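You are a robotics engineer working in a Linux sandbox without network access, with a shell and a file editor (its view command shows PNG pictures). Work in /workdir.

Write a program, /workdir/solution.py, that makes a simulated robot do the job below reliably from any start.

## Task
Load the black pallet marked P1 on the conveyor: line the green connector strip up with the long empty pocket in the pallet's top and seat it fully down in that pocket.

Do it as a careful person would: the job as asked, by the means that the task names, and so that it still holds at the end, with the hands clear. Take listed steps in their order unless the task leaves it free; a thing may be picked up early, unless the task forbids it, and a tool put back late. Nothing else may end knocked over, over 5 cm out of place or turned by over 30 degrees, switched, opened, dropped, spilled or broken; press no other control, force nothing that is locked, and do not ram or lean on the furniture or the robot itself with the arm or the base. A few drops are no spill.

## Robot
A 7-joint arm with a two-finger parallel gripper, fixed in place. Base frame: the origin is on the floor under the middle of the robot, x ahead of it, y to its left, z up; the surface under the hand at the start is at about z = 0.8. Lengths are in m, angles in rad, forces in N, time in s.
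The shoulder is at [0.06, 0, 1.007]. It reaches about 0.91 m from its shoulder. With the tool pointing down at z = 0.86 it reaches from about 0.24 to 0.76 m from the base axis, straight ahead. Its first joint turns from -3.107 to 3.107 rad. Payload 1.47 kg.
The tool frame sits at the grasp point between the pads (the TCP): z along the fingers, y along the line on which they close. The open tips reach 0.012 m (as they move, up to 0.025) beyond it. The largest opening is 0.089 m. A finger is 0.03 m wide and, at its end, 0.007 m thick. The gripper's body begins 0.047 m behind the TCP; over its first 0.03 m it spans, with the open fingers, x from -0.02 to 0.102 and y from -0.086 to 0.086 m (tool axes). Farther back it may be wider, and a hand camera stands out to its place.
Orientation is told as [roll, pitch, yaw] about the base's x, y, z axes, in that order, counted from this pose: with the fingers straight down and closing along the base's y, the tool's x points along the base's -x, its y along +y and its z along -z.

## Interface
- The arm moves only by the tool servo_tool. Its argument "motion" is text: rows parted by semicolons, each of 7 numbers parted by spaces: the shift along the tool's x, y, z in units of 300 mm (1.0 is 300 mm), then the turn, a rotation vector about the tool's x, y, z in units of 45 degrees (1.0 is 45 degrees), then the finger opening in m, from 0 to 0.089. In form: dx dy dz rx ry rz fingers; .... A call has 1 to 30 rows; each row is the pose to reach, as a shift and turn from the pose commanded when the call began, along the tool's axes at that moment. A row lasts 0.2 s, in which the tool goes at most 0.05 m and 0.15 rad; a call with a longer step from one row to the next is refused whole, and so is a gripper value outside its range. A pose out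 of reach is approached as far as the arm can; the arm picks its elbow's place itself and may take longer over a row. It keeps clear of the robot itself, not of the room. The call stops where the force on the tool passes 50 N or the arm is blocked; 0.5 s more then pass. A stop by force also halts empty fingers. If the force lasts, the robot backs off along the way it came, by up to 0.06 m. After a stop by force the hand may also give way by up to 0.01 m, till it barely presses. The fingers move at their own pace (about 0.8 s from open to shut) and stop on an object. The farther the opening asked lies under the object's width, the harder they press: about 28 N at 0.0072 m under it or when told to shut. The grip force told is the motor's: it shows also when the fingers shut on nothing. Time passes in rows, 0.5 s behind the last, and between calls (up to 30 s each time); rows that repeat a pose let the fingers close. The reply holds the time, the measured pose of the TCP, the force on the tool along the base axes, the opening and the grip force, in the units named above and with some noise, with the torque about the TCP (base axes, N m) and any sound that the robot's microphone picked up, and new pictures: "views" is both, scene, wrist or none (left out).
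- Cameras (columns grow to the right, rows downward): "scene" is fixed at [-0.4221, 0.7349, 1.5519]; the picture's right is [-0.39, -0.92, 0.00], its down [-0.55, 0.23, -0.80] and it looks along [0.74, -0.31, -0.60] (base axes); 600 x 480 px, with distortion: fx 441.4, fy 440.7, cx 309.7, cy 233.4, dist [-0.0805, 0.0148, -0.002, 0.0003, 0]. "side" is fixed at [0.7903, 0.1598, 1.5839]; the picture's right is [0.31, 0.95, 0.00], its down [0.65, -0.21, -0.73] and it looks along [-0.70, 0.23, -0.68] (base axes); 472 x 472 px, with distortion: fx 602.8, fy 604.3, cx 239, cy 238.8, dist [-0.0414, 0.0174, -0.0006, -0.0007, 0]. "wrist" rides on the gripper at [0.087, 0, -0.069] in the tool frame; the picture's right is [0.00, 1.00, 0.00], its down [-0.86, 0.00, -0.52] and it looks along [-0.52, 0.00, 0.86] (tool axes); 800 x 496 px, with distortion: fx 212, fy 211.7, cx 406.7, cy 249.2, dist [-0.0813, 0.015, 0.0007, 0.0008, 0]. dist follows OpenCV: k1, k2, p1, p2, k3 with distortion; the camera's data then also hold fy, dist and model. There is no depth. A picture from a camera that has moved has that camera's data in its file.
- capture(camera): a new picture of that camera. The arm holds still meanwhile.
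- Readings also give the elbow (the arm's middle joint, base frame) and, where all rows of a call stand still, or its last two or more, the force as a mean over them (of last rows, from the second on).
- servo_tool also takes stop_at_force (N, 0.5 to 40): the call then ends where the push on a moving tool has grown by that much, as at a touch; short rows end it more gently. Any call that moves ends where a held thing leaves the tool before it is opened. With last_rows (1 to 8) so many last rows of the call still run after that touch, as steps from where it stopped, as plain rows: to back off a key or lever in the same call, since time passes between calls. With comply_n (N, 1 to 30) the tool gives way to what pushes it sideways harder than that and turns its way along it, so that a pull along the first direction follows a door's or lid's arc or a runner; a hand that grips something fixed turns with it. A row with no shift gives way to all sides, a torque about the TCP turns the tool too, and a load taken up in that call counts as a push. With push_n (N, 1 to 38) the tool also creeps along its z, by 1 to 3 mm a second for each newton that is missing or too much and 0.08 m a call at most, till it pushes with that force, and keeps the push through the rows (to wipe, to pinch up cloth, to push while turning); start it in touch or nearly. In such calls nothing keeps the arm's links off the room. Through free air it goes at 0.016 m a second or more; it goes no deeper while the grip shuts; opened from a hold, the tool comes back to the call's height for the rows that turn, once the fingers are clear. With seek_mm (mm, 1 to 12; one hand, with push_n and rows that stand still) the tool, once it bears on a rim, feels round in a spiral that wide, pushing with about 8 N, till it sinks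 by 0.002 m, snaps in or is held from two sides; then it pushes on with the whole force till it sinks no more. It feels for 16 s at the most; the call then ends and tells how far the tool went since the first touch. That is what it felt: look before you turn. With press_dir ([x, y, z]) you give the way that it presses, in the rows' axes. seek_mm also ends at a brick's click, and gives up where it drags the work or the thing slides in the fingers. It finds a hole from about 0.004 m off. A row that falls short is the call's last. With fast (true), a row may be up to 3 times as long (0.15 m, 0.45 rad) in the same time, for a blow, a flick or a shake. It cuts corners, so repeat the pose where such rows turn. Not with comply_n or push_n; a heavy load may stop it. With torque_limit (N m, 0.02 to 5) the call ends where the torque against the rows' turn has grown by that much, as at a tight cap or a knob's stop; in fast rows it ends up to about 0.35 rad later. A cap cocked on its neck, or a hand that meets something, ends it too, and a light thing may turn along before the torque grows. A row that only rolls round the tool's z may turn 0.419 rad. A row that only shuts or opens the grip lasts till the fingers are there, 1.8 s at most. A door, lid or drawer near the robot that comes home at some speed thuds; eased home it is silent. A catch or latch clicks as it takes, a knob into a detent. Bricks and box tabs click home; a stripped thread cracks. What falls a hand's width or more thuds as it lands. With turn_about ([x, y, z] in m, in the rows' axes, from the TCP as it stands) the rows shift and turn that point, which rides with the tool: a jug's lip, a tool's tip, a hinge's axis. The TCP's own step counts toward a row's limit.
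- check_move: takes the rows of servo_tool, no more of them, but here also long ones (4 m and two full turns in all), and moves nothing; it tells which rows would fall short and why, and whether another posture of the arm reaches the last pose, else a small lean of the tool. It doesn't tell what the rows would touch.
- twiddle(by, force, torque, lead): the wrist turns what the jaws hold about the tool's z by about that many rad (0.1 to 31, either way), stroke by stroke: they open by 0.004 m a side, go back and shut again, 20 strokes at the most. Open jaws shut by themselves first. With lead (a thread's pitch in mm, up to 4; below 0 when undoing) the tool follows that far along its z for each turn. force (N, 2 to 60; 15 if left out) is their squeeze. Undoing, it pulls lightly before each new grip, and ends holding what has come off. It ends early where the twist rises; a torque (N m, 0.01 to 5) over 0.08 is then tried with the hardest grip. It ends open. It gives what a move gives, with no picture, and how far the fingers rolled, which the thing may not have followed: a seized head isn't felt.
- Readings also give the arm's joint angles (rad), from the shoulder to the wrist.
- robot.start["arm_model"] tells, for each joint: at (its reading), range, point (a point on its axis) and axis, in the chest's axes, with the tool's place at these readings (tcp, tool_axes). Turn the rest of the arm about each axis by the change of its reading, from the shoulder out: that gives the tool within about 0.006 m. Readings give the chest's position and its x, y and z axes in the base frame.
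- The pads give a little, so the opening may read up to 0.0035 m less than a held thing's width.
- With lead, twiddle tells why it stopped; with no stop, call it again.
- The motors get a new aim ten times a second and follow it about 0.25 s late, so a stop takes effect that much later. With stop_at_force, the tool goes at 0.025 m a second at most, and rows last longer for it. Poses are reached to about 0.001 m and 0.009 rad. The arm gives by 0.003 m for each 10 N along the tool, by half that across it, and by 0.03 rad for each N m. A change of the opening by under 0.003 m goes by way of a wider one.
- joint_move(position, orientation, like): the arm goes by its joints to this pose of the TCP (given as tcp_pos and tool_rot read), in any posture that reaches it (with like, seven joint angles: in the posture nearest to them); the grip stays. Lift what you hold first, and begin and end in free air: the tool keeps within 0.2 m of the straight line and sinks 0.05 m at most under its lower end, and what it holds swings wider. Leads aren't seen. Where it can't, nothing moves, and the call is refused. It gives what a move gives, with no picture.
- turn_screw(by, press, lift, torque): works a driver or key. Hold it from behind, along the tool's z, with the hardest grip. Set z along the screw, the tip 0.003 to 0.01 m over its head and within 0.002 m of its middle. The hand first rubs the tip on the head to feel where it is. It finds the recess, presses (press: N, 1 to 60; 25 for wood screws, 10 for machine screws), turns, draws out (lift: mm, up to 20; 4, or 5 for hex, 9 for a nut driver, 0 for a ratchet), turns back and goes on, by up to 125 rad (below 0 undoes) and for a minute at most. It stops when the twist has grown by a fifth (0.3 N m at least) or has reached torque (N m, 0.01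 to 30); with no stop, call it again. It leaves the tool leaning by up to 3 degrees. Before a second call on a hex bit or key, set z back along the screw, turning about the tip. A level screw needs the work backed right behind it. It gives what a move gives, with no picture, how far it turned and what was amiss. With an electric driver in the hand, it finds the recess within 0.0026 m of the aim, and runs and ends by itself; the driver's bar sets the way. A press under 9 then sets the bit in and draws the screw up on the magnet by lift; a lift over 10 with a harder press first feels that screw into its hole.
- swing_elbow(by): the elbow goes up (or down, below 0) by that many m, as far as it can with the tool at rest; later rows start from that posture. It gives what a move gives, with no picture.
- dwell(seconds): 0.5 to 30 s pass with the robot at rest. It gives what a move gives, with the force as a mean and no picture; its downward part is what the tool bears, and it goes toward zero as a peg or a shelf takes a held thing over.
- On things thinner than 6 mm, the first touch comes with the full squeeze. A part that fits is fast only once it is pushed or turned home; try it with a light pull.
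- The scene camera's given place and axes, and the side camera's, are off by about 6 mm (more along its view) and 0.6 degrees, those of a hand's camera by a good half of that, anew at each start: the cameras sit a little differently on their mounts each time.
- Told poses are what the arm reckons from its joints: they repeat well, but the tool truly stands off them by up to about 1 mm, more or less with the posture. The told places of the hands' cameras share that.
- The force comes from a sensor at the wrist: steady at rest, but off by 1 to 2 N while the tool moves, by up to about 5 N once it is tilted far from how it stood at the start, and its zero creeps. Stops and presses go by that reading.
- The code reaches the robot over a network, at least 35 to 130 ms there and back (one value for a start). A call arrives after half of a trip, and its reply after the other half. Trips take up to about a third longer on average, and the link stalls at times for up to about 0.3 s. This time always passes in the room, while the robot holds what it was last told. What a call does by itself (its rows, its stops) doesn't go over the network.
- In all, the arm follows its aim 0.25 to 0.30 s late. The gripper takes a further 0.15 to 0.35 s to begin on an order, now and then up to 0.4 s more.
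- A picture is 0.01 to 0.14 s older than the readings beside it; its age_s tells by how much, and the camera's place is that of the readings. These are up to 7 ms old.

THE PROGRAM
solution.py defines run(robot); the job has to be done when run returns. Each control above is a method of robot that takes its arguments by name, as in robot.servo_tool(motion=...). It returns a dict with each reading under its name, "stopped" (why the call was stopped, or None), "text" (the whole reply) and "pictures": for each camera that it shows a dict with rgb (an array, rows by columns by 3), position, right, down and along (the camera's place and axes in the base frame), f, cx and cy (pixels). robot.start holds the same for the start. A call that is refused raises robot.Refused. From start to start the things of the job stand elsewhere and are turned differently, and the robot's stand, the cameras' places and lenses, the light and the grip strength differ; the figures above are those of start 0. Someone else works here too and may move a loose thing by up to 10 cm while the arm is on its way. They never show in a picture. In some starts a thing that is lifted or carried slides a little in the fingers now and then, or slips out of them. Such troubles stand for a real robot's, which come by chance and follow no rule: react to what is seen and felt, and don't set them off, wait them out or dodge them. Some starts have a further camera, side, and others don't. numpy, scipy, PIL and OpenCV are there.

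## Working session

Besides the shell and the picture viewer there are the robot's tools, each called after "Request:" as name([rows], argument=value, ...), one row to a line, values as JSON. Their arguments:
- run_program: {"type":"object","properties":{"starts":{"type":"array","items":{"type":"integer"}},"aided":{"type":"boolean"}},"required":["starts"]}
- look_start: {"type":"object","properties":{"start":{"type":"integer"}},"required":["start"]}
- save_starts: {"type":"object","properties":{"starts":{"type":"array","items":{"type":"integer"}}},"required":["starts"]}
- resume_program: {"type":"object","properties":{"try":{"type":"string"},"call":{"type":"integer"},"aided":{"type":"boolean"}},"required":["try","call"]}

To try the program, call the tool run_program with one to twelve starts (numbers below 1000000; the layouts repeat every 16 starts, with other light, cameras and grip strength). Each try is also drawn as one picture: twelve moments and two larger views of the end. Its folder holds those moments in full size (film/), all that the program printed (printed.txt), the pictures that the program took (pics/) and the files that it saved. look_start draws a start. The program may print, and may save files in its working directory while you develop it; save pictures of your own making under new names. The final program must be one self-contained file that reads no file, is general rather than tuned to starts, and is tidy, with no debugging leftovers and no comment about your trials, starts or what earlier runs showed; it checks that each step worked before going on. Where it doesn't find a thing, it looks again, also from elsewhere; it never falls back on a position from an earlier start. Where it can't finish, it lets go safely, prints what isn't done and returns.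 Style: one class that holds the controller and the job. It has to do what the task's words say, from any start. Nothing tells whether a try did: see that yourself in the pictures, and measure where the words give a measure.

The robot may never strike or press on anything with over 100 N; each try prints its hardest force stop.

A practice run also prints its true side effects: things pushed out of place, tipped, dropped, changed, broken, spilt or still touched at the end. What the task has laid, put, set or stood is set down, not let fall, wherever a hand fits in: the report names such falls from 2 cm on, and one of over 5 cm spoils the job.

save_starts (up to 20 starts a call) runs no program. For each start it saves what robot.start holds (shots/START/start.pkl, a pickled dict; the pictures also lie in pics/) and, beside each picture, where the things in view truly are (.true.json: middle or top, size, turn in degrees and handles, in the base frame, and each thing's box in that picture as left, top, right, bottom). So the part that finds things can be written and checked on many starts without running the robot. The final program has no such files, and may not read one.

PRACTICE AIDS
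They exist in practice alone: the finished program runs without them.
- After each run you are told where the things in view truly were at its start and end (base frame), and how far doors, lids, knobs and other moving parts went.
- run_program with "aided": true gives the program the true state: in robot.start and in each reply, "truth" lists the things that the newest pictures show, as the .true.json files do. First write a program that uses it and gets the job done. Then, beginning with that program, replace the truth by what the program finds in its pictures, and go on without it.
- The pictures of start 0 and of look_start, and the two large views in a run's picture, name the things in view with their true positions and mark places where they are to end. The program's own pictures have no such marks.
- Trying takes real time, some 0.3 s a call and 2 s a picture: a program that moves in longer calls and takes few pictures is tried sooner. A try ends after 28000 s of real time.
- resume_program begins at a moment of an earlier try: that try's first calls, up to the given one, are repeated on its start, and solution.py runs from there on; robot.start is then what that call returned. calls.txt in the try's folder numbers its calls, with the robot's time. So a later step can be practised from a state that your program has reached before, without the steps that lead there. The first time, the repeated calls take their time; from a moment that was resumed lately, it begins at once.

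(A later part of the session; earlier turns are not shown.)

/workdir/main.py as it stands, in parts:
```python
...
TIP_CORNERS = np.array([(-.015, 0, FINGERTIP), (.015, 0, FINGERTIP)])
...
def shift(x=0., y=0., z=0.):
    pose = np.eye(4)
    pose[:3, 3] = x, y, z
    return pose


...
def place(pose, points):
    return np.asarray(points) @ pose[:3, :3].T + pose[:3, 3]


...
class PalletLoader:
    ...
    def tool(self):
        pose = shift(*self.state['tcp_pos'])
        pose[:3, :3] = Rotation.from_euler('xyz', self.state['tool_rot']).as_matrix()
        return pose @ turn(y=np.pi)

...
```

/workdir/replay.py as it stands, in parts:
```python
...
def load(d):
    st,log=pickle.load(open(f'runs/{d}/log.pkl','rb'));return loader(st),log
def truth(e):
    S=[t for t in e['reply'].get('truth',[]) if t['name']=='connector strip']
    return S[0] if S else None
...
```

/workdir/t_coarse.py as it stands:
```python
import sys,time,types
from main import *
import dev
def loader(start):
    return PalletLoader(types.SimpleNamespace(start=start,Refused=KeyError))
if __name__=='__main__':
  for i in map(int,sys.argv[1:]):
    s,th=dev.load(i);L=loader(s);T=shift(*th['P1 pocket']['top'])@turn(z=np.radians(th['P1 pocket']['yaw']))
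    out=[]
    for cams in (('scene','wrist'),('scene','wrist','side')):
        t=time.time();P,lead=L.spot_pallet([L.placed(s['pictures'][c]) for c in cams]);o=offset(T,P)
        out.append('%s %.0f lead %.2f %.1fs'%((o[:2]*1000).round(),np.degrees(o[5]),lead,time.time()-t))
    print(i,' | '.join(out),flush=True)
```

```bash
cd /workdir && sed -n 420,700p main.py
```

```text
        half, cell = .068, .001
        pattern = self.edge_field(self.draw_pallet(half, cell, offset(guess, picture['pose'])[:3]))
        found = []
        for height, yaw in product(np.linspace(-.012, .012, 7), yaws):
            frame = guess @ shift(z=height) @ turn(z=yaw)
            field = self.edge_field(*self.plan_view(picture, frame, half + window, cell))
            cells, score = self.best_match(field, pattern)
            found.append((frame @ shift(*cells * cell), score))
        return max(found, key=lambda match: match[1])

    def landmarks(self, picture, window):
        """The pallet's landmarks that a picture shows: their places on the pallet and their pixels."""
        half, cell = .08, .0004
        field = self.edge_field(*self.plan_view(picture, self.pocket, half, cell), sigma=.9)
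        drawing = self.draw_pallet(half, cell, offset(self.pocket, picture['pose'])[:3])
        pattern, margin = self.edge_field(drawing, sigma=.9), round(window / cell)
        points, seen = [], []
        for x, y, a, b in LANDMARKS:
            left, right, low, high = (round((value + half) / cell) for value in (x - a, x + a, y - b, y + b))
            around = field[low - margin:high + margin + 1, left - margin:right + margin + 1]
            cells, score = self.best_match(around, pattern[low:high + 1, left:right + 1])
            if score > .3:
                points.append((x, y, 0))
                seen.append((*(cells * cell + (x, y)), 0))
        return np.reshape(points, (-1, 3)), self.project(picture, place(self.pocket, np.reshape(seen, (-1, 3))))

    def adjust(self, pictures, sightings, pocket_play, mount_play):
        """Fits the pocket's pose and the camera's mount to sightings; returns how many of them agree."""
        play = np.r_[pocket_play, np.full(6, mount_play)]

        def unpack(scaled):
            change = scaled * play
            return self.pocket @ shift(*change[:3]) @ turn(z=change[3]), self.mount + change[4:]

        def misses(scaled):
            pocket, mount = unpack(scaled)
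            return np.concatenate([self.project(self.placed(picture, mount), place(pocket, points)) - pixels
                                   for picture, (points, pixels) in zip(pictures, sightings)])

        best = least_squares(lambda scaled: np.r_[misses(scaled).ravel(), .3 * scaled], np.zeros(10),
                             loss='soft_l1', f_scale=.5).x
        agreeing = np.sum(norm(misses(best), axis=1) < 1.5)
        self.pocket, self.mount = unpack(best)
        return agreeing

    def survey(self):
        """Measures the pocket and the wrist camera's mount from several sides; returns whether that worked."""
        guess, first = self.station @ shift(z=PALLET_TOP), self.look_from(self.at(-.08, 0, 1.1))
        self.pocket, score = self.match_pallet(first, guess, .04, np.radians(np.arange(-10, 11, 2)))
        if score < .55:
            return False
        self.station = shift(z=-self.pocket[2, 3]) @ self.pocket
        stands = [(-.07, 0, 1.1), (-.03, .035, 1.03, -.8), (-.04, 0, 1.03), (-.03, -.035, 1.03, .8),
                  (-.04, -.01, 1.03, 0, .15, .4)]
        pictures = [self.look_from(self.at(*stand)) for stand in stands]
        corners = np.c_[PLATE, np.zeros(4)]
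        poses = [self.match_pallet(picture, self.pocket, .025, np.radians([-3, -1.5, 0, 1.5, 3]))[0]
                 for picture in pictures]
        sightings = [(corners, self.project(picture, place(pose, corners))) for picture, pose in zip(pictures, poses)]
        agreeing = self.adjust(pictures, sightings, np.full(4, .05), .007)
        for window in (.003, .002, .0016):
            pictures = [self.placed(picture, self.mount) for picture in pictures]
            sightings = [self.landmarks(picture, window) for picture in pictures]
            agreeing = self.adjust(pictures, sightings, np.full(4, .05), .007)
        self.station = shift(z=-self.pocket[2, 3]) @ self.pocket
        return agreeing >= 25 and abs(self.pocket[2, 3] - PALLET_TOP) < .006

    def find_pallet(self):
        """Guesses the pallet's bearing from the first pictures, finds it from high up and measures it."""
        guess = self.spot_pallet([self.placed(picture) for picture in self.robot.start['pictures'].values()])[0]
        bearing, pictures = np.arctan2(guess[1, 3], guess[0, 3]), []
        for azimuths, least_lead in (((bearing + .25, bearing - .25), 1.2), ((bearing, .9, .3, -.3, -.9), 1)):
            self.station, self.mount = None, np.zeros(6)
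            for azimuth in azimuths:
                lookout = turn(z=azimuth) @ shift(.4, 0, 1.29) @ turn(x=np.pi) @ turn(y=.5)
                pictures.append(self.look_from(lookout))
            pallet, lead = self.spot_pallet(pictures)
            if lead > least_lead:
                self.station = shift(z=-PALLET_TOP) @ pallet
                if self.survey():
                    return True
        raise RuntimeError('pallet P1 was not found')

    def follow_pocket(self, pictures):
        """Checks the pocket's place in close pictures; returns whether its landmarks were there."""
        before = self.pocket
        sightings = [self.landmarks(picture, .0028) for picture in pictures]
        if self.adjust(pictures, sightings, (.001, .001, .0001, .005), 0) < 4:
            self.pocket = before
            return False
        return True

    # ---- Finding the strip

    @staticmethod
    def tinted(picture):
        """The picture with maps of its greenness: absolute, relative, and relative without cyan and yellow."""
        rgb = picture['rgb'].astype(np.float32)
        cast = np.median(rgb / (rgb.mean(axis=2, keepdims=True) + 1), axis=(0, 1))
        red, green, blue = np.moveaxis(rgb * cast.mean() / cast, 2, 0)
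        chroma, light = blur(green - (red + blue) / 2, .7), blur(green, 1) + 15
        return {**picture, 'chroma': chroma, 'green': blur(chroma, .7) / light,
                'pure': blur(green - np.maximum(red, blue), 1) / light}

    @staticmethod
    def green_outlines(picture):
        """The convex outlines of the picture's green patches, for a few limits of what counts as green."""
        for green, pure in ((.085, -.04), (.085, .015), (.06, -.06), (.13, .03)):
            mask = ((picture['green'] > green) & (picture['pure'] > pure)).astype(np.uint8)
            mask = cv2.morphologyEx(mask, cv2.MORPH_OPEN, np.ones((3, 3)))
            count, labels = cv2.connectedComponents(mask)
            seeds = np.bincount(labels[picture['pure'] > .06], minlength=count) > 8
            mask = mask * seeds[labels]
            _, labels = cv2.connectedComponents(cv2.dilate(mask, np.ones((21, 21))))
            sizes = np.bincount(labels[mask > 0], minlength=1)
            for k in np.argsort(-sizes)[:3]:
                if sizes[k] > 80:
                    yield cv2.convexHull(np.argwhere((labels == k) & (mask > 0))[:, ::-1].astype(np.float32))[:, 0]

    def fit_outline(self, picture, outline, guess, play):
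        """The pose near a guess at which the strip fills an outline, and the misfit."""
        angles = np.linspace(0, 2 * np.pi, 36, endpoint=False)
        ways = np.array([np.cos(angles), np.sin(angles)])
        extent = (outline @ ways).max(axis=0)

        def misses(scaled):
            corners = self.project(picture, place(guess @ nudge(scaled * play), STRIP_CORNERS))
            miss = ((corners @ ways).max(axis=0) - extent) / 2
            return np.r_[miss / np.sqrt(1 + abs(miss) / 2), scaled]

        best = least_squares(misses, np.zeros(6), max_nfev=30)
        return guess @ nudge(best.x * play), best.cost

    def find_edges(self, picture, strip, reach):
        """Points on the strip's silhouette, and the pixel and normal of the green edge beside each."""
        eye = place(inv(strip), picture['pose'][:3, 3])
        points, tangents = [], []
        for axis, (a, b) in product(range(3), QUADRANTS):
            i, j = (axis + 1) % 3, (axis + 2) % 3
            if (a * eye[i] > STRIP_HALF[i]) != (b * eye[j] > STRIP_HALF[j]):
                for along in np.arange(.0025 - STRIP_HALF[axis], STRIP_HALF[axis] - .002, .002):
                    points.append(np.roll([along, a * STRIP_HALF[i], b * STRIP_HALF[j]], axis))
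                    tangents.append(np.eye(3)[axis] * 1e-4)
        points, tangents = np.array(points), np.array(tangents)
        x, y, z = place(inv(self.pocket), strip[:3, 3])
        if np.hypot(x, y) < .02 and z < STRIP_HALF[2] + RIM_HEIGHT + .002:    # the rim hides the foot
            upper = points @ strip[2, :3] > STRIP_HALF[2] / 2
            points, tangents = points[upper], tangents[upper]
        pixels = self.project(picture, place(strip, points))
        normals = (self.project(picture, place(strip, points + tangents)) - pixels)[:, ::-1] * (1, -1)
        normals *= (np.sign(((pixels - pixels.mean(axis=0)) * normals).sum(axis=1)) / norm(normals, axis=1))[:, None]
        steps = np.arange(-reach, reach + .01, .25)
        inner, outer = (self.sample(picture['chroma'], pixels[:, None] + (steps + side)[:, None] * normals[:, None])
                        for side in (-.75, .75))
        fall = inner - outer
        peak, strength = fall.argmax(axis=1), fall.max(axis=1)
        weights = np.maximum(fall - .6 * strength[:, None], 0) * (abs(steps - steps[peak, None]) < 1.6)
        pixels = pixels + (weights @ steps / (weights.sum(axis=1) + 1e-9))[:, None] * normals
        good = (peak > 0) & (peak < len(steps) - 1) & (strength > .25 * np.percentile(strength, 75))
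        return points[good], pixels[good], normals[good]

    def find_tags(self, picture, strip):
        """The middles of the tags that a close picture shows, their pixels and the way of their row."""
        eye = offset(strip, picture['pose'])[:3]
        face = np.sign(eye[2]) * TAG_HEIGHT
        points = np.array(list(product((np.arange(12) - 5.5) * TAG_PITCH, (-.002, 0, .002), [face])))
        phases = np.linspace(-np.pi, np.pi, 16, endpoint=False) + np.pi / 16
        period = np.array([TAG_PITCH, 0, 0])

        def pixels(shares):
            return self.project(picture, place(strip, points[:, None] + np.multiply.outer(shares, period)))

        profiles = self.sample(picture['chroma'], pixels(phases / (2 * np.pi)))
        dips = -profiles @ np.exp(1j * phases) / len(phases)
        ways = np.diff(pixels([-.5, .5]), axis=1)[:, 0]
        good = (norm(ways, axis=1) > 4.5) & (abs(dips) > .5) & (abs(eye[2]) > .35 * norm(eye))
        found = pixels(np.angle(dips)[:, None] / (2 * np.pi))[:, 0]
        return points[good], found[good], (ways / norm(ways, axis=1)[:, None])[good]

    def fit_edges(self, pictures, guess, play):
        """The pose near a guess at which the strip's silhouette and tags lie on those in the pictures."""
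        play, scaled = np.r_[play, .3], np.zeros(7)     # the last unknown is the edges' bias in pixels
        for reach in (5, 3, 2):
            strip = guess @ nudge(scaled * play)
            marks = [(picture, *self.find_edges(picture, strip, reach), 1) for picture in pictures]
            marks += [(picture, *self.find_tags(picture, strip), 0) for picture in pictures]

            def misses(trial):
                pose = guess @ nudge(trial * play)
                bias = trial[6] * play[6]
                miss = np.concatenate([((self.project(picture, place(pose, points)) - pixels) * ways).sum(axis=1)
                                       + biased * bias for picture, points, pixels, ways, biased in marks])
                return np.r_[miss / np.sqrt(1 + abs(miss) * 6 / reach), trial]

            scaled = least_squares(misses, scaled, max_nfev=30).x
        return guess @ nudge(scaled * play)

    def overlap(self, picture, outline, strip):
        model = cv2.convexHull(self.project(picture, place(strip, STRIP_CORNERS)).astype(np.float32))
        shared = cv2.intersectConvexConvex(model, outline)[0]
        return shared / (cv2.contourArea(model) + cv2.contourArea(outline) - shared)

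    def tag_miss(self, picture, strip):
        """By what share of their pitch the tags are off a pose on average; 0 where they do not show."""
        points, pixels, _ = self.find_tags(picture, strip)
        here, ahead = (self.project(picture, place(strip, points + (x, 0, 0))) for x in (0, TAG_PITCH))
        return np.mean(norm(pixels - here, axis=1) / norm(ahead - here, axis=1)) if len(points) > 15 else 0.

    def resting_guesses(self, picture, outline):
        """Ways in which the strip could lie to make an outline: pose, its play and a handicap."""
        for (floor, loose), side in product(((TABLE, 0), (.95, 1), (PALLET_TOP, 1)), (0, 1)):
            height = floor + STRIP_HALF[2 - side]
            if picture['pose'][2, 3] < height + .04:
                continue
            middle, size, angle = cv2.minAreaRect(self.on_plane(picture, outline, height)[:, :2].astype(np.float32))
            if .06 < max(size) < .14 and np.hypot(*middle) < 1:
                yaw = np.radians(angle + 90 * (size[1] > size[0]))
                lift, tilt = (.006, .12) if loose else (.0003, .005)
                play = [.01, lift, .01, tilt, .2, tilt] if side else [.01, .01, lift, tilt, tilt, .2]
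                yield shift(*middle, height) @ turn(z=yaw) @ turn(x=side * np.pi / 2), np.array(play), 2 * loose + side

    def ribs(self, picture, strip):
        """How strongly the ribs of the terminals show beside the tags, on the face that z points out of."""
        x, y = np.meshgrid(np.linspace(-5, 5, 160, endpoint=False) * TAG_PITCH, np.outer((-1, 1), (.008, .01, .012)))
        points = place(strip, np.dstack([x, y, np.full_like(x, STRIP_HALF[2])]))
        light = np.log(self.sample(picture['rgb'][..., 1] + 5., self.project(picture, points)))
        return norm(np.fft.rfft(np.diff(light, append=light[:, -1:]), axis=1)[:, [10, 20]])

    def dot_height(self, picture, strip, side):
        """Where across a long side its four white dots are; they lie towards the underside."""
        heights = np.linspace(-.003, .003, 13)
        x, z = np.meshgrid(np.add.outer((-.0336, -.0096, .0096, .0336), np.linspace(-.0015, .0015, 7)), heights)
        points = place(strip, np.dstack([x, np.full_like(x, side * STRIP_HALF[1]), z]))
        red = self.sample(picture['rgb'][..., 0] + 0., self.project(picture, points))
        return heights[red.reshape(13, 4, 7).max(axis=2).sum(axis=1).argmax()]

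    def candidates(self, picture, expected):
        """Poses of the strip that fill a green outline, each with that outline, the likeliest first."""
        for outline in self.green_outlines(picture):
            if self.held is None:
                guesses = self.resting_guesses(picture, outline)
            else:
                guesses = [(expected, PLAY_IN_GRIP, 0)]
            fits = [(*self.fit_outline(picture, outline, guess, play), play, handicap)
                    for guess, play, handicap in guesses]
            for strip, _, play, _ in sorted(fits, key=lambda fit: fit[1] + fit[3])[:2]:
                yield self.fit_edges([picture], strip, play), outline
            if self.held is not None:
                yield self.fit_edges([picture], expected, PLAY_IN_GRIP), outline

    def sight_strip(self, picture, expected=None):
        """The strip's pose if the picture shows it whole, else None; its axes keep to the expected ones."""
        picture = self.tinted(picture)
        best, record = None, 0.
        for strip, outline in self.candidates(picture, expected):
            overlap = self.overlap(picture, outline, strip)
            score = overlap - self.tag_miss(picture, strip)
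            if overlap > .82 and score > record + .02:
                best, record = strip, score
            if record > .89:
                break
        return None if best is None else self.orient(picture, best, expected)

    def orient(self, picture, strip, expected):
        """Settles which way the strip's axes point: z out of the terminals, x as expected or else outward."""
        eye = offset(strip, picture['pose'])[:3]
        if self.held is not None or norm(eye) > .21:
            right_way = strip[:3, 2] @ ((0, 0, 1) if expected is None else expected[:3, 2]) > 0
        elif abs(eye[2]) > abs(eye[1]):
            right_way = (eye[2] > 0) == (self.ribs(picture, strip if eye[2] > 0 else strip @ turn(x=np.pi)) > 2.5)
        else:
            right_way = self.dot_height(picture, strip, np.sign(eye[1])) < 0
        strip = strip if right_way else strip @ turn(x=np.pi)
        way = strip[:3, 3] * (1, 1, 0) if expected is None else expected[:3, 0]
        return strip if strip[:3, 0] @ way > 0 else strip @ turn(z=np.pi)

    def find_strip(self):
        """Looks for the strip from where the hand is, then from round the station."""
        strip = self.sight_strip(self.look())
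        lookouts = [(-.12, .25, 1.05), (-.05, 0, 1.07), (-.1, .2, .9), (-.22, .2, .9), (-.12, .42, 1.),
                    (-.04, .17, 1.07, -.8), (-.15, .25, 1.15, .8), (-.12, 0, 1.1, -.8)]
```

```bash
cd /workdir && sed -n 700,1000p main.py
```

```text
                    (-.04, .17, 1.07, -.8), (-.15, .25, 1.15, .8), (-.12, 0, 1.1, -.8)]
        for lookout in (self.at(*stand) for stand in lookouts):
            if strip is None and self.reachable(lookout, OPEN):
                strip = self.sight_strip(self.look_from(lookout))
        if strip is None:
            raise RuntimeError('the strip is not to be seen')
        return strip

    def sight_held(self, picture):
        """Measures how the strip sits in the fingers."""
        strip = self.sight_strip(picture, self.tool() @ self.held)
        if strip is None:
            raise RuntimeError('the strip is not to be seen in the hand')
        self.held = inv(self.tool()) @ strip
        return strip

    # ---- Taking the strip

    @staticmethod
    def resting(strip):
        """The strip's frame rolled so that z points up, and by how many quarter turns."""
        quarters = max(range(4), key=lambda k: (strip @ turn(x=k * np.pi / 2))[2, 2])
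        return strip @ turn(x=quarters * np.pi / 2), quarters

    @staticmethod
    def fingers_at(frame, pitch):
        """The tool pose that has its lowest fingertip edge at a frame, leaning back by pitch."""
        return frame @ turn(x=np.pi) @ turn(y=pitch) @ shift(.015 * np.sign(pitch), 0, -FINGERTIP)

    @staticmethod
    def short_of(pose):
        """The pose from which the hand comes; over the pallet there is less room for it."""
        return shift(z=.02) @ pose @ shift(z=-.04 if pose[2, 3] < PALLET_TOP else -.015)

    def workable(self, pose, opening, room=.008):
        return self.reachable(pose, opening, room) and self.reachable(self.short_of(pose), OPEN, room)

    def plan_grasp(self, strip, pitches=(0, .1, -.1, .2, .35)):
        """The most upright grasp across the strip that fits there and at the pocket, or None."""
        rest, quarters = self.resting(strip)
        on_pallet = bool(strip[2, 3] > PALLET_TOP)
        height = .003 if quarters % 2 else (RIM_HEIGHT + .0015 if on_pallet else GRIP_HEIGHT) - STRIP_HALF[2]
        alongs = GRIP_ALONG + np.array([0, -.008, .008, .016, .024] + [-.018] * on_pallet)
        choices = product(pitches, alongs, (0, np.pi))
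        for pitch, along, flip in sorted(choices, key=lambda c: abs(c[0]) + 10 * abs(c[1] - GRIP_ALONG)):
            edge = along - .015 * np.sign(pitch) * np.cos(pitch)
            grasp = self.fingers_at(rest @ turn(z=flip) @ shift(edge, 0, height), pitch)
            if self.workable(grasp, OPEN) and (quarters or self.seatable(inv(grasp) @ strip, .006)):
                return grasp
        return None

    def way_out(self, strip):
        """The shift by which a strip is slid towards the clear spot."""
        way = (self.at(*CLEAR_SPOT, 0) - strip)[:3, 3] * (1, 1, 0)
        return shift(*way * min(1, .09 / norm(way)))

    def plan_slide(self, strip):
        """A pose of the shut fingertips on top of the strip from which they can slide it out, or None."""
        rest, quarters = self.resting(strip)
        top = STRIP_HALF[1 if quarters % 2 else 2]
        choices = product((0, .3, .6, .9, 1.2), (0, .018, -.018, .035, -.035), np.radians(np.arange(0, 360, 30)))
        choices = sorted(choices, key=lambda c: c[0] + 20 * abs(c[1]) + .1 * abs(wrap(c[2])))
        for room, (pitch, along, heading) in product((.008, .002), choices):
            touch = self.fingers_at(rest @ shift(along, 0, top) @ turn(z=heading), pitch)
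            if self.workable(touch, 0, room) and self.workable(self.way_out(strip) @ touch, 0, room):
                return touch
        return None

    def plan(self, strip):
        """The next thing to do with a lying strip, and the tool pose for it."""
        upside_down = self.resting(strip)[1] == 2
        on_table = strip[2, 3] < TABLE + .03
        grasp = self.plan_grasp(strip, (STEEP,)) if upside_down and on_table else None
        if grasp is None:
            grasp = self.plan_grasp(strip)
        if grasp is not None:
            return self.pick, grasp
        touch = self.plan_slide(strip) if on_table else None
        if touch is None:
            raise RuntimeError('the strip lies where the hand cannot get at it')
        return self.slide, touch

    def fetch(self, strip):
        """Goes to the strip, after it if it has been moved, and picks it up or slides it clear."""
        for _ in range(4):
            action, pose = self.plan(strip)
            seen = self.sight_strip(self.look_from(self.short_of(pose)), strip)
            if seen is None:
                break
            if near(self.resting(seen)[0], self.resting(strip)[0], .004, .08) and seen[:3, 2] @ strip[:3, 2] > 0:
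                return action(seen, seen @ inv(strip) @ pose)
            strip = seen
        raise RuntimeError('the strip is no longer where it was')

    def slide(self, strip, touch):
        """Presses lightly on a strip that cannot be gripped where it lies, and slides it into the open."""
        self.set_fingers(0)
        if self.straight(shift(z=.005) @ touch, .005, stop_at_force=5):
            self.straight(shift(z=-.004) @ touch, .003, stop_at_force=3)
        if self.state['stopped'] and near(self.tool(), touch, .015, .1):
            self.straight(self.way_out(strip) @ self.tool(), .006, push_n=6, press_dir=list(-touch[2, :3]))
        self.straight(self.short_of(self.tool()))

    def pick(self, strip, grasp):
        self.straight(shift(z=.02) @ grasp)
        self.straight(grasp, .004, stop_at_force=5)
        seen = self.sight_strip(self.look(), strip)
        if seen is not None and near(seen, strip, .006, .15) and near(self.tool(), grasp, .004, .05):
            self.set_fingers(0)
            if abs(self.state['width'] - 2 * STRIP_HALF[1 + self.resting(strip)[1] % 2]) < .005:
                self.held = inv(self.tool()) @ seen
                self.straight(self.short_of(self.tool()))
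                return
            self.set_fingers(OPEN)
        self.straight(self.short_of(grasp))
        raise RuntimeError('the strip was not between the fingers')

    # ---- Putting the strip down

    def release(self):
        self.held = None
        self.set_fingers(self.state['width'] + RELEASE)
        back = shift(z=.01) @ self.tool() @ shift(z=-.035)
        self.straight(back if self.reachable(back, OPEN) else self.tool() @ shift(z=-.02))

    def corridor(self):
        """Poses that lead a held strip, level, from the table onto the pallet, never over the open conveyor."""
        pitch = np.clip(np.arctan(self.held[2, 0] / self.held[0, 0]), -.1, .4)
        sag = place(turn(y=pitch), np.r_[place(self.held, STRIP_CORNERS), TIP_CORNERS])[:, 2].max()
        low, high = TABLE + sag + .06, PALLET_TOP + sag + .025
        end = -.018 if sag < .036 else -.04      # a higher hand has to keep back from the inspection camera
        stands = [(-.07, .2, low, 0), (-.06, .17, high, -.6), (-.02, .09, high, -1.1),
                  (end, .01, high, -1.1), (end, 0, high, -.55), (end, 0, high, 0)]
        return [self.at(*stand, pitch) for stand in stands]

    def set_down(self, attitude, wanted=lambda strip: True):
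        """Sets the strip on the clear spot in an attitude, at a yaw that suits the arm and wanted."""
        lift = TABLE - place(attitude, STRIP_CORNERS)[:, 2].min()
        yaws = np.radians([0, 30, -30, 60, -60, 90, -90, 120, -120, 150, -150, 180])
        for dv, du, yaw in product((0, .07, .14), (0, -.05, .06), yaws):
            strip = self.station @ shift(CLEAR_SPOT[0] + du, CLEAR_SPOT[1] + dv, lift) @ turn(z=yaw) @ attitude
            pose = strip @ inv(self.held)
            if self.workable(pose, self.state['width'] + RELEASE, .03) and wanted(strip):
                way_down = self.corridor()[::-1] if self.tool()[2, 3] > PALLET_TOP else []
                self.travel(*way_down, shift(z=.05) @ pose)
                self.straight(shift(z=.015) @ pose)
                self.straight(shift(z=-.015) @ pose, .003, stop_at_force=3)
                return self.release()
        raise RuntimeError('there is no place to set the strip down')

    def turn_over(self, strip):
        """Takes a held strip whose terminals are not on top one step towards lying that way."""
        if self.resting(strip)[1] % 2:      # on its side: stand it on an edge, to settle on its underside
            self.set_down(turn(x=-.85 * np.sign(self.held[2, 1])))
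        elif self.tool()[2, 2] < -.8:       # upside down: lay it where a steep grasp fits
            self.set_down(turn(x=np.pi), lambda lying: all(self.plan_grasp(lying @ turn(z=yaw), (STEEP,)) is not None
                                                           for yaw in (-.12, .12)))
        else:                               # in the steep grasp: tip it over its end
            self.set_down(turn(y=np.sign(self.held[0, 0] + self.held[2, 0]) * 1.85) @ turn(x=np.pi))

    def seat(self, held, over, aside=(0, 0)):
        """The tool pose that lines a held strip up with the pocket, its foot so far over the floor."""
        half_turn = turn(z=0 if held[0, 0] > 0 else np.pi)
        return self.pocket @ shift(*aside, over + STRIP_HALF[2]) @ half_turn @ inv(held)

    def seatable(self, held, spare=0.):
        """Whether the hand can bring a held strip to the pocket, and a spare distance beyond it."""
        return self.reachable(self.seat(held, .016, (spare, 0)), OPEN, .007)

    def foot_height(self, strip):
        """How far the highest corner of the strip's foot is over the pocket's floor."""
        return place(inv(self.pocket) @ strip, STRIP_CORNERS[::2])[:, 2].max()

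    def carry(self):
        """Brings the strip over the pallet if it is still well in the grip, and checks the pocket's place."""
        if self.tool()[2, 3] > PALLET_TOP:
            self.travel(self.corridor()[-1])
        else:
            self.sight_held(self.look_from(self.corridor()[0]))
            if place(inv(self.held), TIP_CORNERS)[:, 2].min() + STRIP_HALF[2] > SHALLOW:
                raise RuntimeError('the strip has slid down in the fingers')
            self.travel(*self.corridor()[1:])
        picture = self.look()
        self.sight_held(picture)
        if not self.follow_pocket([picture]) and not self.survey():
            raise RuntimeError('the pocket is no longer where it was')

    def line_up(self, aside):
        """Brings the strip just over the pocket, measuring anew after each move."""
        for _ in range(6):
            if not self.seatable(self.held):
                raise RuntimeError('the strip sits awkwardly in the fingers')
            hover = self.seat(self.held, RIM_HEIGHT + .005, aside)
            if near(self.tool(), hover, .0008, .025):
                return
            if not near(self.tool(), hover, .015, .08):
                self.straight(shift(z=.008) @ hover)
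            self.straight(hover)
            picture = self.look()
            self.sight_held(picture)
            self.follow_pocket([picture])

    def insert(self):
        """Lowers the lined-up strip by feel into the pocket, till it meets the floor or the fingertips the rim."""
        for aside in ((0, 0), (.0015, 0), (-.0015, 0), (0, .0012), (0, -.0012), (.003, 0), (-.003, 0)):
            self.line_up(aside)
            self.straight(self.seat(self.held, -.006, aside), .001, stop_at_force=5)
            touched, expected = bool(self.state['stopped']), self.tool() @ self.held
            seen = self.sight_strip(self.look(), expected)
            tips = place(inv(self.pocket) @ self.tool(), TIP_CORNERS)[:, 2].min()
            limit = RIM_HEIGHT if tips < RIM_HEIGHT + .001 else SEATED
            if touched and self.foot_height(expected if seen is None else seen) < limit:
                return self.release()
            self.straight(shift(z=.01) @ self.tool())
            self.sight_held(self.look())
        raise RuntimeError('the strip would not go down into the pocket')

    def seated(self, strip):
        """Checks from three sides that the strip lies on the pocket's floor, terminals up."""
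        if norm(offset(self.pocket, strip)[:2]) > .008 or abs(strip[2, 2]) < .9:
            return False
        stands = [(-.04, 0, 1.04), (-.03, .035, 1.04, -.8), (-.03, -.035, 1.04, .8)]
        pictures = [self.tinted(self.look_from(self.at(*stand))) for stand in stands]
        self.follow_pocket(pictures)
        strip = self.sight_strip(pictures[0])
        if strip is None or strip[2, 2] < .9:
            return False
        strip = self.fit_edges(pictures, strip, [.005, .005, .005, .1, .1, .1])
        foot = place(inv(self.pocket) @ strip, STRIP_CORNERS[::2])
        return (abs(foot[:, :2]) < RIM_INNER + .0012).all() and self.foot_height(strip) < SEATED

    # ---- The job

    def step(self):
        """Does the next thing that the strip needs; returns whether it is seated."""
        if self.opening != OPEN:
            self.set_fingers(OPEN)
            if self.reachable(self.tool() @ shift(z=-.02), OPEN):
                self.straight(self.tool() @ shift(z=-.02))
        strip = self.find_strip()
        if self.seated(strip):
            return True
        self.fetch(strip)
        if self.held is None:
            return False
        strip = self.sight_held(self.look())
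        if self.resting(strip)[1]:
            self.turn_over(strip)
        else:
            self.carry()
            self.insert()
        return False

    def free_hand(self):
        """Sets the strip down: on the pallet if it is level over it, else on the table, else on what is under it."""
        strip = self.tool() @ self.held
        if norm(offset(self.pocket, strip)[:2]) > .035 or strip[2, 2] < .9:
            self.attempt(lambda: self.set_down(turn(x=-self.resting(strip)[1] * np.pi / 2)))
        if self.held is not None:
            self.straight(shift(z=TABLE - self.tool()[2, 3]) @ self.tool(), .004, stop_at_force=5)
            self.release()

    def attempt(self, action):
        """Runs an action; a setback is reported and gives None."""
        try:
            return action()
        except (RuntimeError, ValueError, self.robot.Refused) as setback:
            print(f'Setback: {setback}.')
            return None

    def run(self):
        self.set_fingers(OPEN)
        if not any(self.attempt(self.find_pallet) for _ in range(2)):
            print('Not done: the strip was left where it lay.')
            return
        done = any(self.attempt(self.step if self.held is None else self.free_hand) for _ in range(60))
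        if self.held is not None:
            self.attempt(self.free_hand)
        self.attempt(lambda: self.travel(self.at(-.16, .08, 1.14)))
        print('Done: the strip is seated in P1.' if done else 'Not done: the strip is not seated in P1.')


def run(robot):
    PalletLoader(robot).run()
```

```bash
cd /workdir && ls runs/018_start242 && sed -n 48,64p runs/018_start242/calls.txt | cut -c1-600; ls runs/018_start242/pics | head -60; cat runs/018_start242/printed.txt | head -20; cat replay.py
```

```text
calls.txt
film
film.png
log.pkl
pics
printed.txt
solution.py
trace.txt
48 98.7 s servo_tool
49 98.8 s capture
50 100.6 s servo_tool
51 101.6 s servo_tool
52 101.7 s capture
53 103.9 s servo_tool
54 104.0 s capture
55 105.8 s servo_tool
56 108.5 s servo_tool
57 109.7 s servo_tool
58 111.0 s servo_tool
59 113.1 s servo_tool
60 114.1 s servo_tool
61 114.1 s capture
62 118.8 s servo_tool
63 118.9 s capture
64 120.7 s joint_move
000_scene.json
000_scene.png
000_side.json
000_side.png
000_wrist.json
000_wrist.png
005_wrist.json
005_wrist.png
007_wrist.json
007_wrist.png
011_wrist.json
011_wrist.png
013_wrist.json
013_wrist.png
016_wrist.json
016_wrist.png
018_wrist.json
018_wrist.png
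020_wrist.json
020_wrist.png
023_wrist.json
023_wrist.png
024_wrist.json
024_wrist.png
027_wrist.json
027_wrist.png
036_wrist.json
036_wrist.png
040_wrist.json
040_wrist.png
043_wrist.json
043_wrist.png
047_wrist.json
047_wrist.png
061_wrist.json
061_wrist.png
065_wrist.json
065_wrist.png
067_wrist.json
067_wrist.png
075_wrist.json
075_wrist.png
078_wrist.json
078_wrist.png
081_wrist.json
081_wrist.png
083_wrist.json
083_wrist.png
086_wrist.json
086_wrist.png
088_wrist.json
088_wrist.png
090_wrist.json
090_wrist.png
093_wrist.json
093_wrist.png
095_wrist.json
095_wrist.png
096_wrist.json
096_wrist.png
under: [-51.  67. 807.] yaw 2 tilt 0 -> False steps 10 calls 50-216: [-38. -20. 807.] yaw 2 tilt 0
import sys,pickle,glob
from t_coarse import *
np.set_printoptions(suppress=True,linewidth=220)
def load(d):
    st,log=pickle.load(open(f'runs/{d}/log.pkl','rb'));return loader(st),log
def truth(e):
    S=[t for t in e['reply'].get('truth',[]) if t['name']=='connector strip']
    return S[0] if S else None
def use(L,e):
    L.state=e['state'];L.mount=e['mount'];L.pocket=e['pocket'];L.held=e['held']
    return L.placed(e['reply']['pictures']['wrist'],L.mount)
if __name__=='__main__':
    L,log=load(sys.argv[1]);a,b=map(int,sys.argv[2:4]);seat=[]
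    for k,e in enumerate(log,1):
        if not a<=k<=b: continue
        if e['kind']!='capture':
            L.state=e['state'];r=e['reply']
            print(k,'/'.join(e['stack']),(offset(e['pocket'],L.tool())[:3]*1000).round(1),r['force'],r['ft_torque'],r['width'],(r['stopped'] or '')[:50]);continue
        pic=use(L,e);S=truth(e)
        if S is None: print(k,'no truth');continue
        G=shift(*S['centre'])@turn(z=np.radians(S['yaw']))
        if (pic['pose'][:3,3]-G[:3,3])@G[:3,0]<0: G=G@turn(z=np.pi)
        E=L.sight_strip(pic,G if L.held is None else L.tool()@L.held)
        if E is None: print(k,'   none');continue
        if E[:3,0]@G[:3,0]<0: E=E@turn(z=np.pi)
        o=offset(G,E);tp=L.tinted(pic);p=offset(L.pocket,E)
        print(k,'   see',(o[:3]*1000).round(1),np.degrees(o[3:]).round(1),'tilt',S['tilt'],'iou %.2f'%L.overlap(tp,next(L.green_outlines(tp)),E),'| pocket',(p[:3]*1000).round(1),np.degrees(p[3:]).round(1),'foot %.1f'%(L.foot_height(E)*1000),S['foot_top_z'])
        if 'seated' in e['stack']:
            seat.append(tp)
            if len(seat)==3:
                L.follow_pocket(seat);E=L.fit_edges(seat,E,[.005,.005,.005,.1,.1,.1]);print('  FOOT',(place(inv(L.pocket)@E,STRIP_CORNERS[::2])*1000).round(1).tolist());seat=[]
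```

```bash
cd /workdir && cat scen.py; cat > t_x.py <<'EOF'
from replay import *
L,log=load('018_start242')
for k,e in enumerate(log,1):
    if not (20<=k<=30 or 46<=k<=61): continue
    L.state=e['state'];r=e['reply'];S=truth(e)
    st=shift(z=-e['pocket'][2,3])@e['pocket']
    T=inv(st)@L.tool()
    tip=place(T,TIP_CORNERS)
    print(k,e['kind'],'/'.join(e['stack']),(T[:3,3]*1000).round(0),'z',T[:3,2].round(2),'tips',(tip*1000).round(0).tolist(),r.get('force'),r.get('width'),(r.get('stopped') or '')[:60], None if S is None else (place(inv(st),S['centre'])*1000).round(0))
    if k in(25,26,57,58,59): print('    ',r['text'][:600].replace('\n',' | '))
EOF
python t_x.py
```

```text
def SCENARIO(L):
    P = L.robot
    rng = np.random.default_rng(int(P.start['pictures']['wrist']['rgb'].sum()))
    def state():
        S = P.strip
        return '%s yaw %.0f tilt %s' % ((place(inv(L.station), S['centre']) * 1000).round(), (S['yaw'] - np.degrees(np.arctan2(L.station[1, 0], L.station[0, 0])) + 90) % 180 - 90, S['tilt'])
    def grab():
        for _ in range(8):
            try:
                if L.opening != OPEN: L.set_fingers(OPEN)
                L.fetch(L.find_strip())
                if L.held is not None: L.sight_held(L.look()); return
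            except RuntimeError as e: P.say('grab: %s' % e)
        raise SystemExit
    def let_go():
        L.held = None; L.set_fingers(.06); L.set_fingers(.06)
    def drop(v):
        def f():
            c = L.corridor(); high = L.tool()[2, 3] > PALLET_TOP
            stand = L.at(np.interp(v, [.01, .09, .17], [-.01, -.02, -.06]), v, c[1][2, 3], np.interp(v, [.09, .17], [-1.1, -.6]), rng.uniform(-.2, .2), rng.uniform(-.1, .1))
            L.travel(*([c[3]] if high else c[:2]), stand); let_go()
        return f
    def rolled(sign):
        def f():
            if L.tool()[2, 3] > PALLET_TOP: L.travel(*L.corridor()[-2::-1])
            for h in np.radians([0, 30, -30, 60, -60, 90, -90, 120, -120]):
                p = L.at(-.12, .27, .9, h, 0, sign * 1.15)
                if L.reachable(p, .06): break
            L.travel(p); let_go(); L.straight(p @ shift(z=-.05))
        return f
    def flipped():
        L.free_hand()
        orig = L.orient
        L.orient = lambda pic, s, e: orig(pic, s, e) @ (turn(x=np.pi) if L.held is None and norm(offset(s, pic['pose'])[:3]) < .21 else np.eye(4))
        for _ in range(5):
            L.attempt(L.step if L.held is None else L.free_hand); L.look()
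            if P.strip['tilt'] > 170 and L.held is None: break
        L.orient = orig
    def rim(dx, dy, yaw):
        def f():
            L.carry()
            p = L.pocket @ shift(dx, dy, 0) @ turn(z=yaw) @ inv(L.pocket) @ L.seat(L.held, .012)
            L.straight(p); L.straight(shift(z=-.012) @ p, .002, stop_at_force=3); L.release()
        return f
    def lean(p):
        def f():
            if L.tool()[2, 3] > PALLET_TOP: L.set_down(np.eye(4))
            else: L.free_hand()
            orig = L.plan_grasp
            def once(strip, pitches=None):
                if pitches is None and strip[2, 3] < .9:
                    g = orig(strip, (p,))
                    if g is not None: return g
                return orig(strip) if pitches is None else orig(strip, pitches)
            L.plan_grasp = once
        return f
    def under(v, yaw, side):
        def f():
            if L.tool()[2, 3] > PALLET_TOP: L.travel(*L.corridor()[::-1])
            G = L.station @ shift(-.05, .22, TABLE + STRIP_HALF[2]) @ turn(z=yaw)
            if (G @ inv(L.held))[:3, 0] @ L.station[:3, 0] < 0: G = G @ turn(z=np.pi)
            L.travel(shift(z=.04) @ G @ inv(L.held)); L.straight(shift(z=-.005) @ G @ inv(L.held), .003, stop_at_force=3); L.release()
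            L.set_fingers(0)
            goal = L.station @ shift(-.05, v, G[2, 3]) @ inv(L.station @ shift(-.05, .22, G[2, 3])) @ G
            t = L.fingers_at(L.station @ shift(-.05, .22, TABLE + .015) @ turn(z=-np.pi / 2), 1.2)
            L.travel(L.short_of(t)); L.straight(shift(z=-.004) @ t, .003, stop_at_force=3)
            d = (goal - G)[:3, 3]
            L.straight(shift(*d) @ L.tool(), .006, push_n=5, press_dir=list(-t[2, :3]))
            L.straight(shift(z=.004) @ L.tool()); L.straight(shift(*-d * .7) @ shift(z=.02) @ L.tool())
        return f
    M = dict(leanp=lean(.35), leanm=lean(-.1), under=under(.068, 0, 0), flip=flipped, rollp=rolled(1), rollm=rolled(-1), d14=drop(.14), d10=drop(.1), d08=drop(.08), d065=drop(.065), d05=drop(.05), d02=drop(.02),
             rimx=rim(-.004, 0, 0), rimX=rim(.0035, 0, 0), rimy=rim(0, .0035, 0), rimY=rim(0, -.003, 0), rimyaw=rim(0, 0, .12))
    L.set_fingers(OPEN); L.find_pallet()
    names = list(rng.permutation(POOL)[:COUNT])
    for name in names:
        P.say('#### ' + name)
        try:
            grab(); M[name]()
        except RuntimeError as e: P.say('mishap failed: %s' % e)
        except SystemExit: print('grab failed'); break
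        L.look(); before = state(); n = len(P.log); steps = 0; done = False
        while not done and steps < 10:
            steps += 1
            try: done = (L.step if L.held is None else L.free_hand)()
            except (RuntimeError, P.Refused) as e: P.say('setback: %s' % e)
        line = '%s: %s -> %s steps %d calls %d-%d: %s' % (name, before, done, steps, n + 1, len(P.log), state()); P.say(line); print(line)
        if not done: break
20 capture find_strip [ -39.   -9. 1030.] z [ 0.15  0.38 -0.91] tips [[-50.0, 2.0, 1005.0], [-20.0, 0.0, 1009.0]] None None  [ 40. 388. 807.]
21 servo_tool fetch/travel [ 37. 371. 901.] z [-0.  0. -1.] tips [[49.0, 362.0, 876.0], [26.0, 381.0, 876.0]] [0.1, -0.1, 0.1] 0.046  [ 40. 388. 807.]
22 capture fetch [ 37. 371. 901.] z [-0.  0. -1.] tips [[49.0, 362.0, 876.0], [26.0, 381.0, 876.0]] None None  [ 40. 388. 807.]
23 servo_tool fetch/slide/set_fingers [ 38. 371. 902.] z [-0.  0. -1.] tips [[49.0, 361.0, 877.0], [26.0, 381.0, 877.0]] [0.1, -0.2, 0.3] 0.0  [ 40. 388. 807.]
24 servo_tool fetch/slide/straight [ 39. 370. 844.] z [ 0.  0. -1.] tips [[50.0, 360.0, 820.0], [27.0, 380.0, 819.0]] [0.0, -0.3, 0.0] 0.0  [ 40. 388. 807.]
25 servo_tool fetch/slide/straight [ 38. 370. 840.] z [ 0. -0. -1.] tips [[50.0, 361.0, 815.0], [27.0, 380.0, 815.0]] [-0.1, -0.2, 0.5] 0.0 stopped in row 3: the force on the tool changed by as much a [ 41. 388. 807.]
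     time_s: 51.3 | tcp_pos: [0.6266, 0.0292, 0.8402] | tool_rot: [0.0, -0.006, -0.703] | force: [-0.1, -0.2, 0.5] | ft_torque: [0.01, 0.0, 0.0] | width: 0.0 | grip_force: 22.1 | joint angles: [-0.368, 0.513, 0.485, 1.794, -0.3, 0.902, -2.189] | elbow: [0.2411, -0.044, 1.239] | joints allow a turn about the tool's z of: [5.934, -1.222] | chest position: [0.0, 0.0, 1.0072] | chest axes: [[1.0, 0.0, 0.0], [0.0, 1.0, 0.0], [0.0, 0.0, 1.0]] | stopped in row 3: the force on the tool changed by as much as was asked; the commanded pose now lies on the row's line, as far along as the tool got
26 servo_tool fetch/slide/straight [-33. 319. 840.] z [ 0. -0. -1.] tips [[-22.0, 309.0, 815.0], [-45.0, 328.0, 815.0]] [1.6, 1.2, 5.6] 0.0  [-30. 337. 807.]
     time_s: 55.1 | tcp_pos: [0.5551, -0.0222, 0.8397] | tool_rot: [0.001, -0.004, -0.702] | force: [1.6, 1.2, 5.6] | ft_torque: [0.02, -0.03, -0.02] | width: 0.0 | grip_force: 22.4 | joint angles: [-0.538, 0.29, 0.511, 2.112, -0.201, 0.782, -2.34] | elbow: [0.1829, -0.043, 1.2752] | joints allow a turn about the tool's z of: [5.585, -1.222] | chest position: [0.0, 0.0, 1.0072] | chest axes: [[1.0, 0.0, 0.0001], [0.0, 1.0, 0.0], [-0.0001, 0.0, 1.0]]
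27 servo_tool fetch/slide/straight [-36. 319. 896.] z [-0. -0. -1.] tips [[-24.0, 309.0, 871.0], [-47.0, 328.0, 871.0]] [0.1, -0.4, -0.1] 0.0  [-31. 337. 807.]
28 servo_tool set_fingers [-36. 318. 896.] z [-0. -0. -1.] tips [[-24.0, 309.0, 871.0], [-47.0, 328.0, 871.0]] [0.0, 0.2, -0.3] 0.0464  [-31. 337. 807.]
29 capture find_strip [-36. 318. 896.] z [-0. -0. -1.] tips [[-24.0, 309.0, 871.0], [-47.0, 328.0, 871.0]] None None  [-31. 337. 807.]
30 joint_move fetch/travel [-32. 325. 888.] z [-0.  0. -1.] tips [[-35.0, 310.0, 863.0], [-29.0, 340.0, 863.0]] [-0.3, 0.0, -0.2] 0.0464  [-31. 337. 807.]
46 servo_tool straight [-49.  88. 838.] z [-0.   -0.93 -0.36] tips [[-49.0, 70.0, 816.0], [-49.0, 60.0, 844.0]] [-0.7, 0.9, 4.9] 0.0  [-50.  67. 807.]
47 servo_tool straight [-50.  89. 839.] z [-0.   -0.93 -0.36] tips [[-50.0, 71.0, 816.0], [-50.0, 60.0, 844.0]] [-1.1, 0.7, -1.3] 0.0  [-51.  67. 807.]
48 servo_tool straight [-50. 196. 860.] z [-0.   -0.93 -0.36] tips [[-50.0, 178.0, 837.0], [-50.0, 167.0, 865.0]] [-0.9, 0.4, -1.1] 0.0  [-51.  67. 807.]
49 capture  [-50. 196. 860.] z [-0.   -0.93 -0.36] tips [[-50.0, 178.0, 837.0], [-50.0, 167.0, 865.0]] None None  [-51.  67. 807.]
50 servo_tool set_fingers [-50. 195. 860.] z [-0.   -0.93 -0.36] tips [[-50.0, 177.0, 836.0], [-50.0, 166.0, 864.0]] [-0.9, 0.7, -1.0] 0.0464  [-51.  67. 807.]
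51 servo_tool straight [-50. 214. 867.] z [-0.   -0.93 -0.36] tips [[-50.0, 196.0, 844.0], [-50.0, 185.0, 872.0]] [-0.9, 0.6, -1.1] 0.0464  [-51.  67. 807.]
52 capture find_strip [-50. 214. 867.] z [-0.   -0.93 -0.36] tips [[-50.0, 196.0, 844.0], [-50.0, 185.0, 872.0]] None None  [-51.  67. 807.]
53 servo_tool fetch/travel [-34. 121. 873.] z [ 0.04 -0.93 -0.36] tips [[-33.0, 104.0, 850.0], [-33.0, 93.0, 878.0]] [-1.2, 0.7, -1.2] 0.0464  [-51.  67. 807.]
54 capture fetch [-34. 121. 873.] z [ 0.04 -0.93 -0.36] tips [[-33.0, 104.0, 850.0], [-33.0, 93.0, 878.0]] None None  [-51.  67. 807.]
55 servo_tool fetch/slide/set_fingers [-34. 122. 873.] z [ 0.04 -0.93 -0.36] tips [[-33.0, 104.0, 850.0], [-33.0, 93.0, 878.0]] [-1.1, 0.7, -1.1] 0.0  [-51.  67. 807.]
56 servo_tool fetch/slide/straight [-32.  85. 843.] z [ 0.03 -0.93 -0.36] tips [[-32.0, 67.0, 820.0], [-31.0, 56.0, 848.0]] [-0.9, 0.8, -1.0] 0.0  [-38. -20. 807.]
57 servo_tool fetch/slide/straight [-32.  85. 834.] z [ 0.04 -0.93 -0.37] tips [[-32.0, 67.0, 811.0], [-31.0, 56.0, 839.0]] [-1.0, 0.7, -1.2] 0.0  [-38. -20. 807.]
     time_s: 109.7 | tcp_pos: [0.5554, -0.2559, 0.8339] | tool_rot: [0.019, 1.197, 1.627] | force: [-1.0, 0.7, -1.2] | ft_torque: [-0.2, -0.05, 0.14] | width: 0.0 | grip_force: 16.6 | joint angles: [0.265, 0.595, -0.429, 2.032, -1.333, 0.99, 2.494] | elbow: [0.262, 0.0319, 1.2228] | joints allow a turn about the tool's z of: [0.524, -5.585] | chest position: [0.0, 0.0, 1.0072] | chest axes: [[1.0, 0.0, 0.0], [0.0, 1.0, 0.0], [0.0, 0.0, 1.0]]
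58 servo_tool fetch/slide/straight [-34. 123. 868.] z [ 0.03 -0.93 -0.37] tips [[-34.0, 105.0, 845.0], [-33.0, 94.0, 873.0]] [-1.1, 0.5, -1.4] 0.0  [-38. -20. 807.]
     time_s: 111.0 | tcp_pos: [0.5538, -0.218, 0.8681] | tool_rot: [0.018, 1.197, 1.625] | force: [-1.1, 0.5, -1.4] | ft_torque: [-0.23, -0.06, 0.16] | width: 0.0 | grip_force: 16.9 | joint angles: [0.332, 0.49, -0.405, 2.068, -1.274, 1.084, 2.436] | elbow: [0.2372, 0.0388, 1.2429] | joints allow a turn about the tool's z of: [0.524, -5.411] | chest position: [0.0, 0.0, 1.0072] | chest axes: [[1.0, 0.0, 0.0], [0.0, 1.0, 0.0], [0.0, 0.0, 1.0]]
59 servo_tool set_fingers [-34. 123. 868.] z [ 0.03 -0.93 -0.37] tips [[-34.0, 105.0, 845.0], [-33.0, 94.0, 873.0]] [-0.9, 0.8, -1.3] 0.0464  [-38. -20. 807.]
     time_s: 113.1 | tcp_pos: [0.5536, -0.218, 0.8681] | tool_rot: [0.018, 1.197, 1.625] | force: [-0.9, 0.8, -1.3] | mean force: [-0.91, 0.7, -1.3] | ft_torque: [-0.23, -0.05, 0.13] | width: 0.0464 | grip_force: 0.1 | joint angles: [0.333, 0.49, -0.405, 2.068, -1.274, 1.086, 2.436] | elbow: [0.2372, 0.0388, 1.2429] | joints allow a turn about the tool's z of: [0.524, -5.411] | chest position: [0.0, 0.0, 1.0072] | chest axes: [[1.0, 0.0, 0.0], [0.0, 1.0, 0.0], [0.0, 0.0, 1.0]]
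60 servo_tool straight [-35. 142. 875.] z [ 0.04 -0.93 -0.37] tips [[-34.0, 124.0, 852.0], [-34.0, 113.0, 880.0]] [-0.8, 0.9, -1.4] 0.0464  [-38. -20. 807.]
61 capture find_strip [-35. 142. 875.] z [ 0.04 -0.93 -0.37] tips [[-34.0, 124.0, 852.0], [-34.0, 113.0, 880.0]] None None  [-38. -20. 807.]
```

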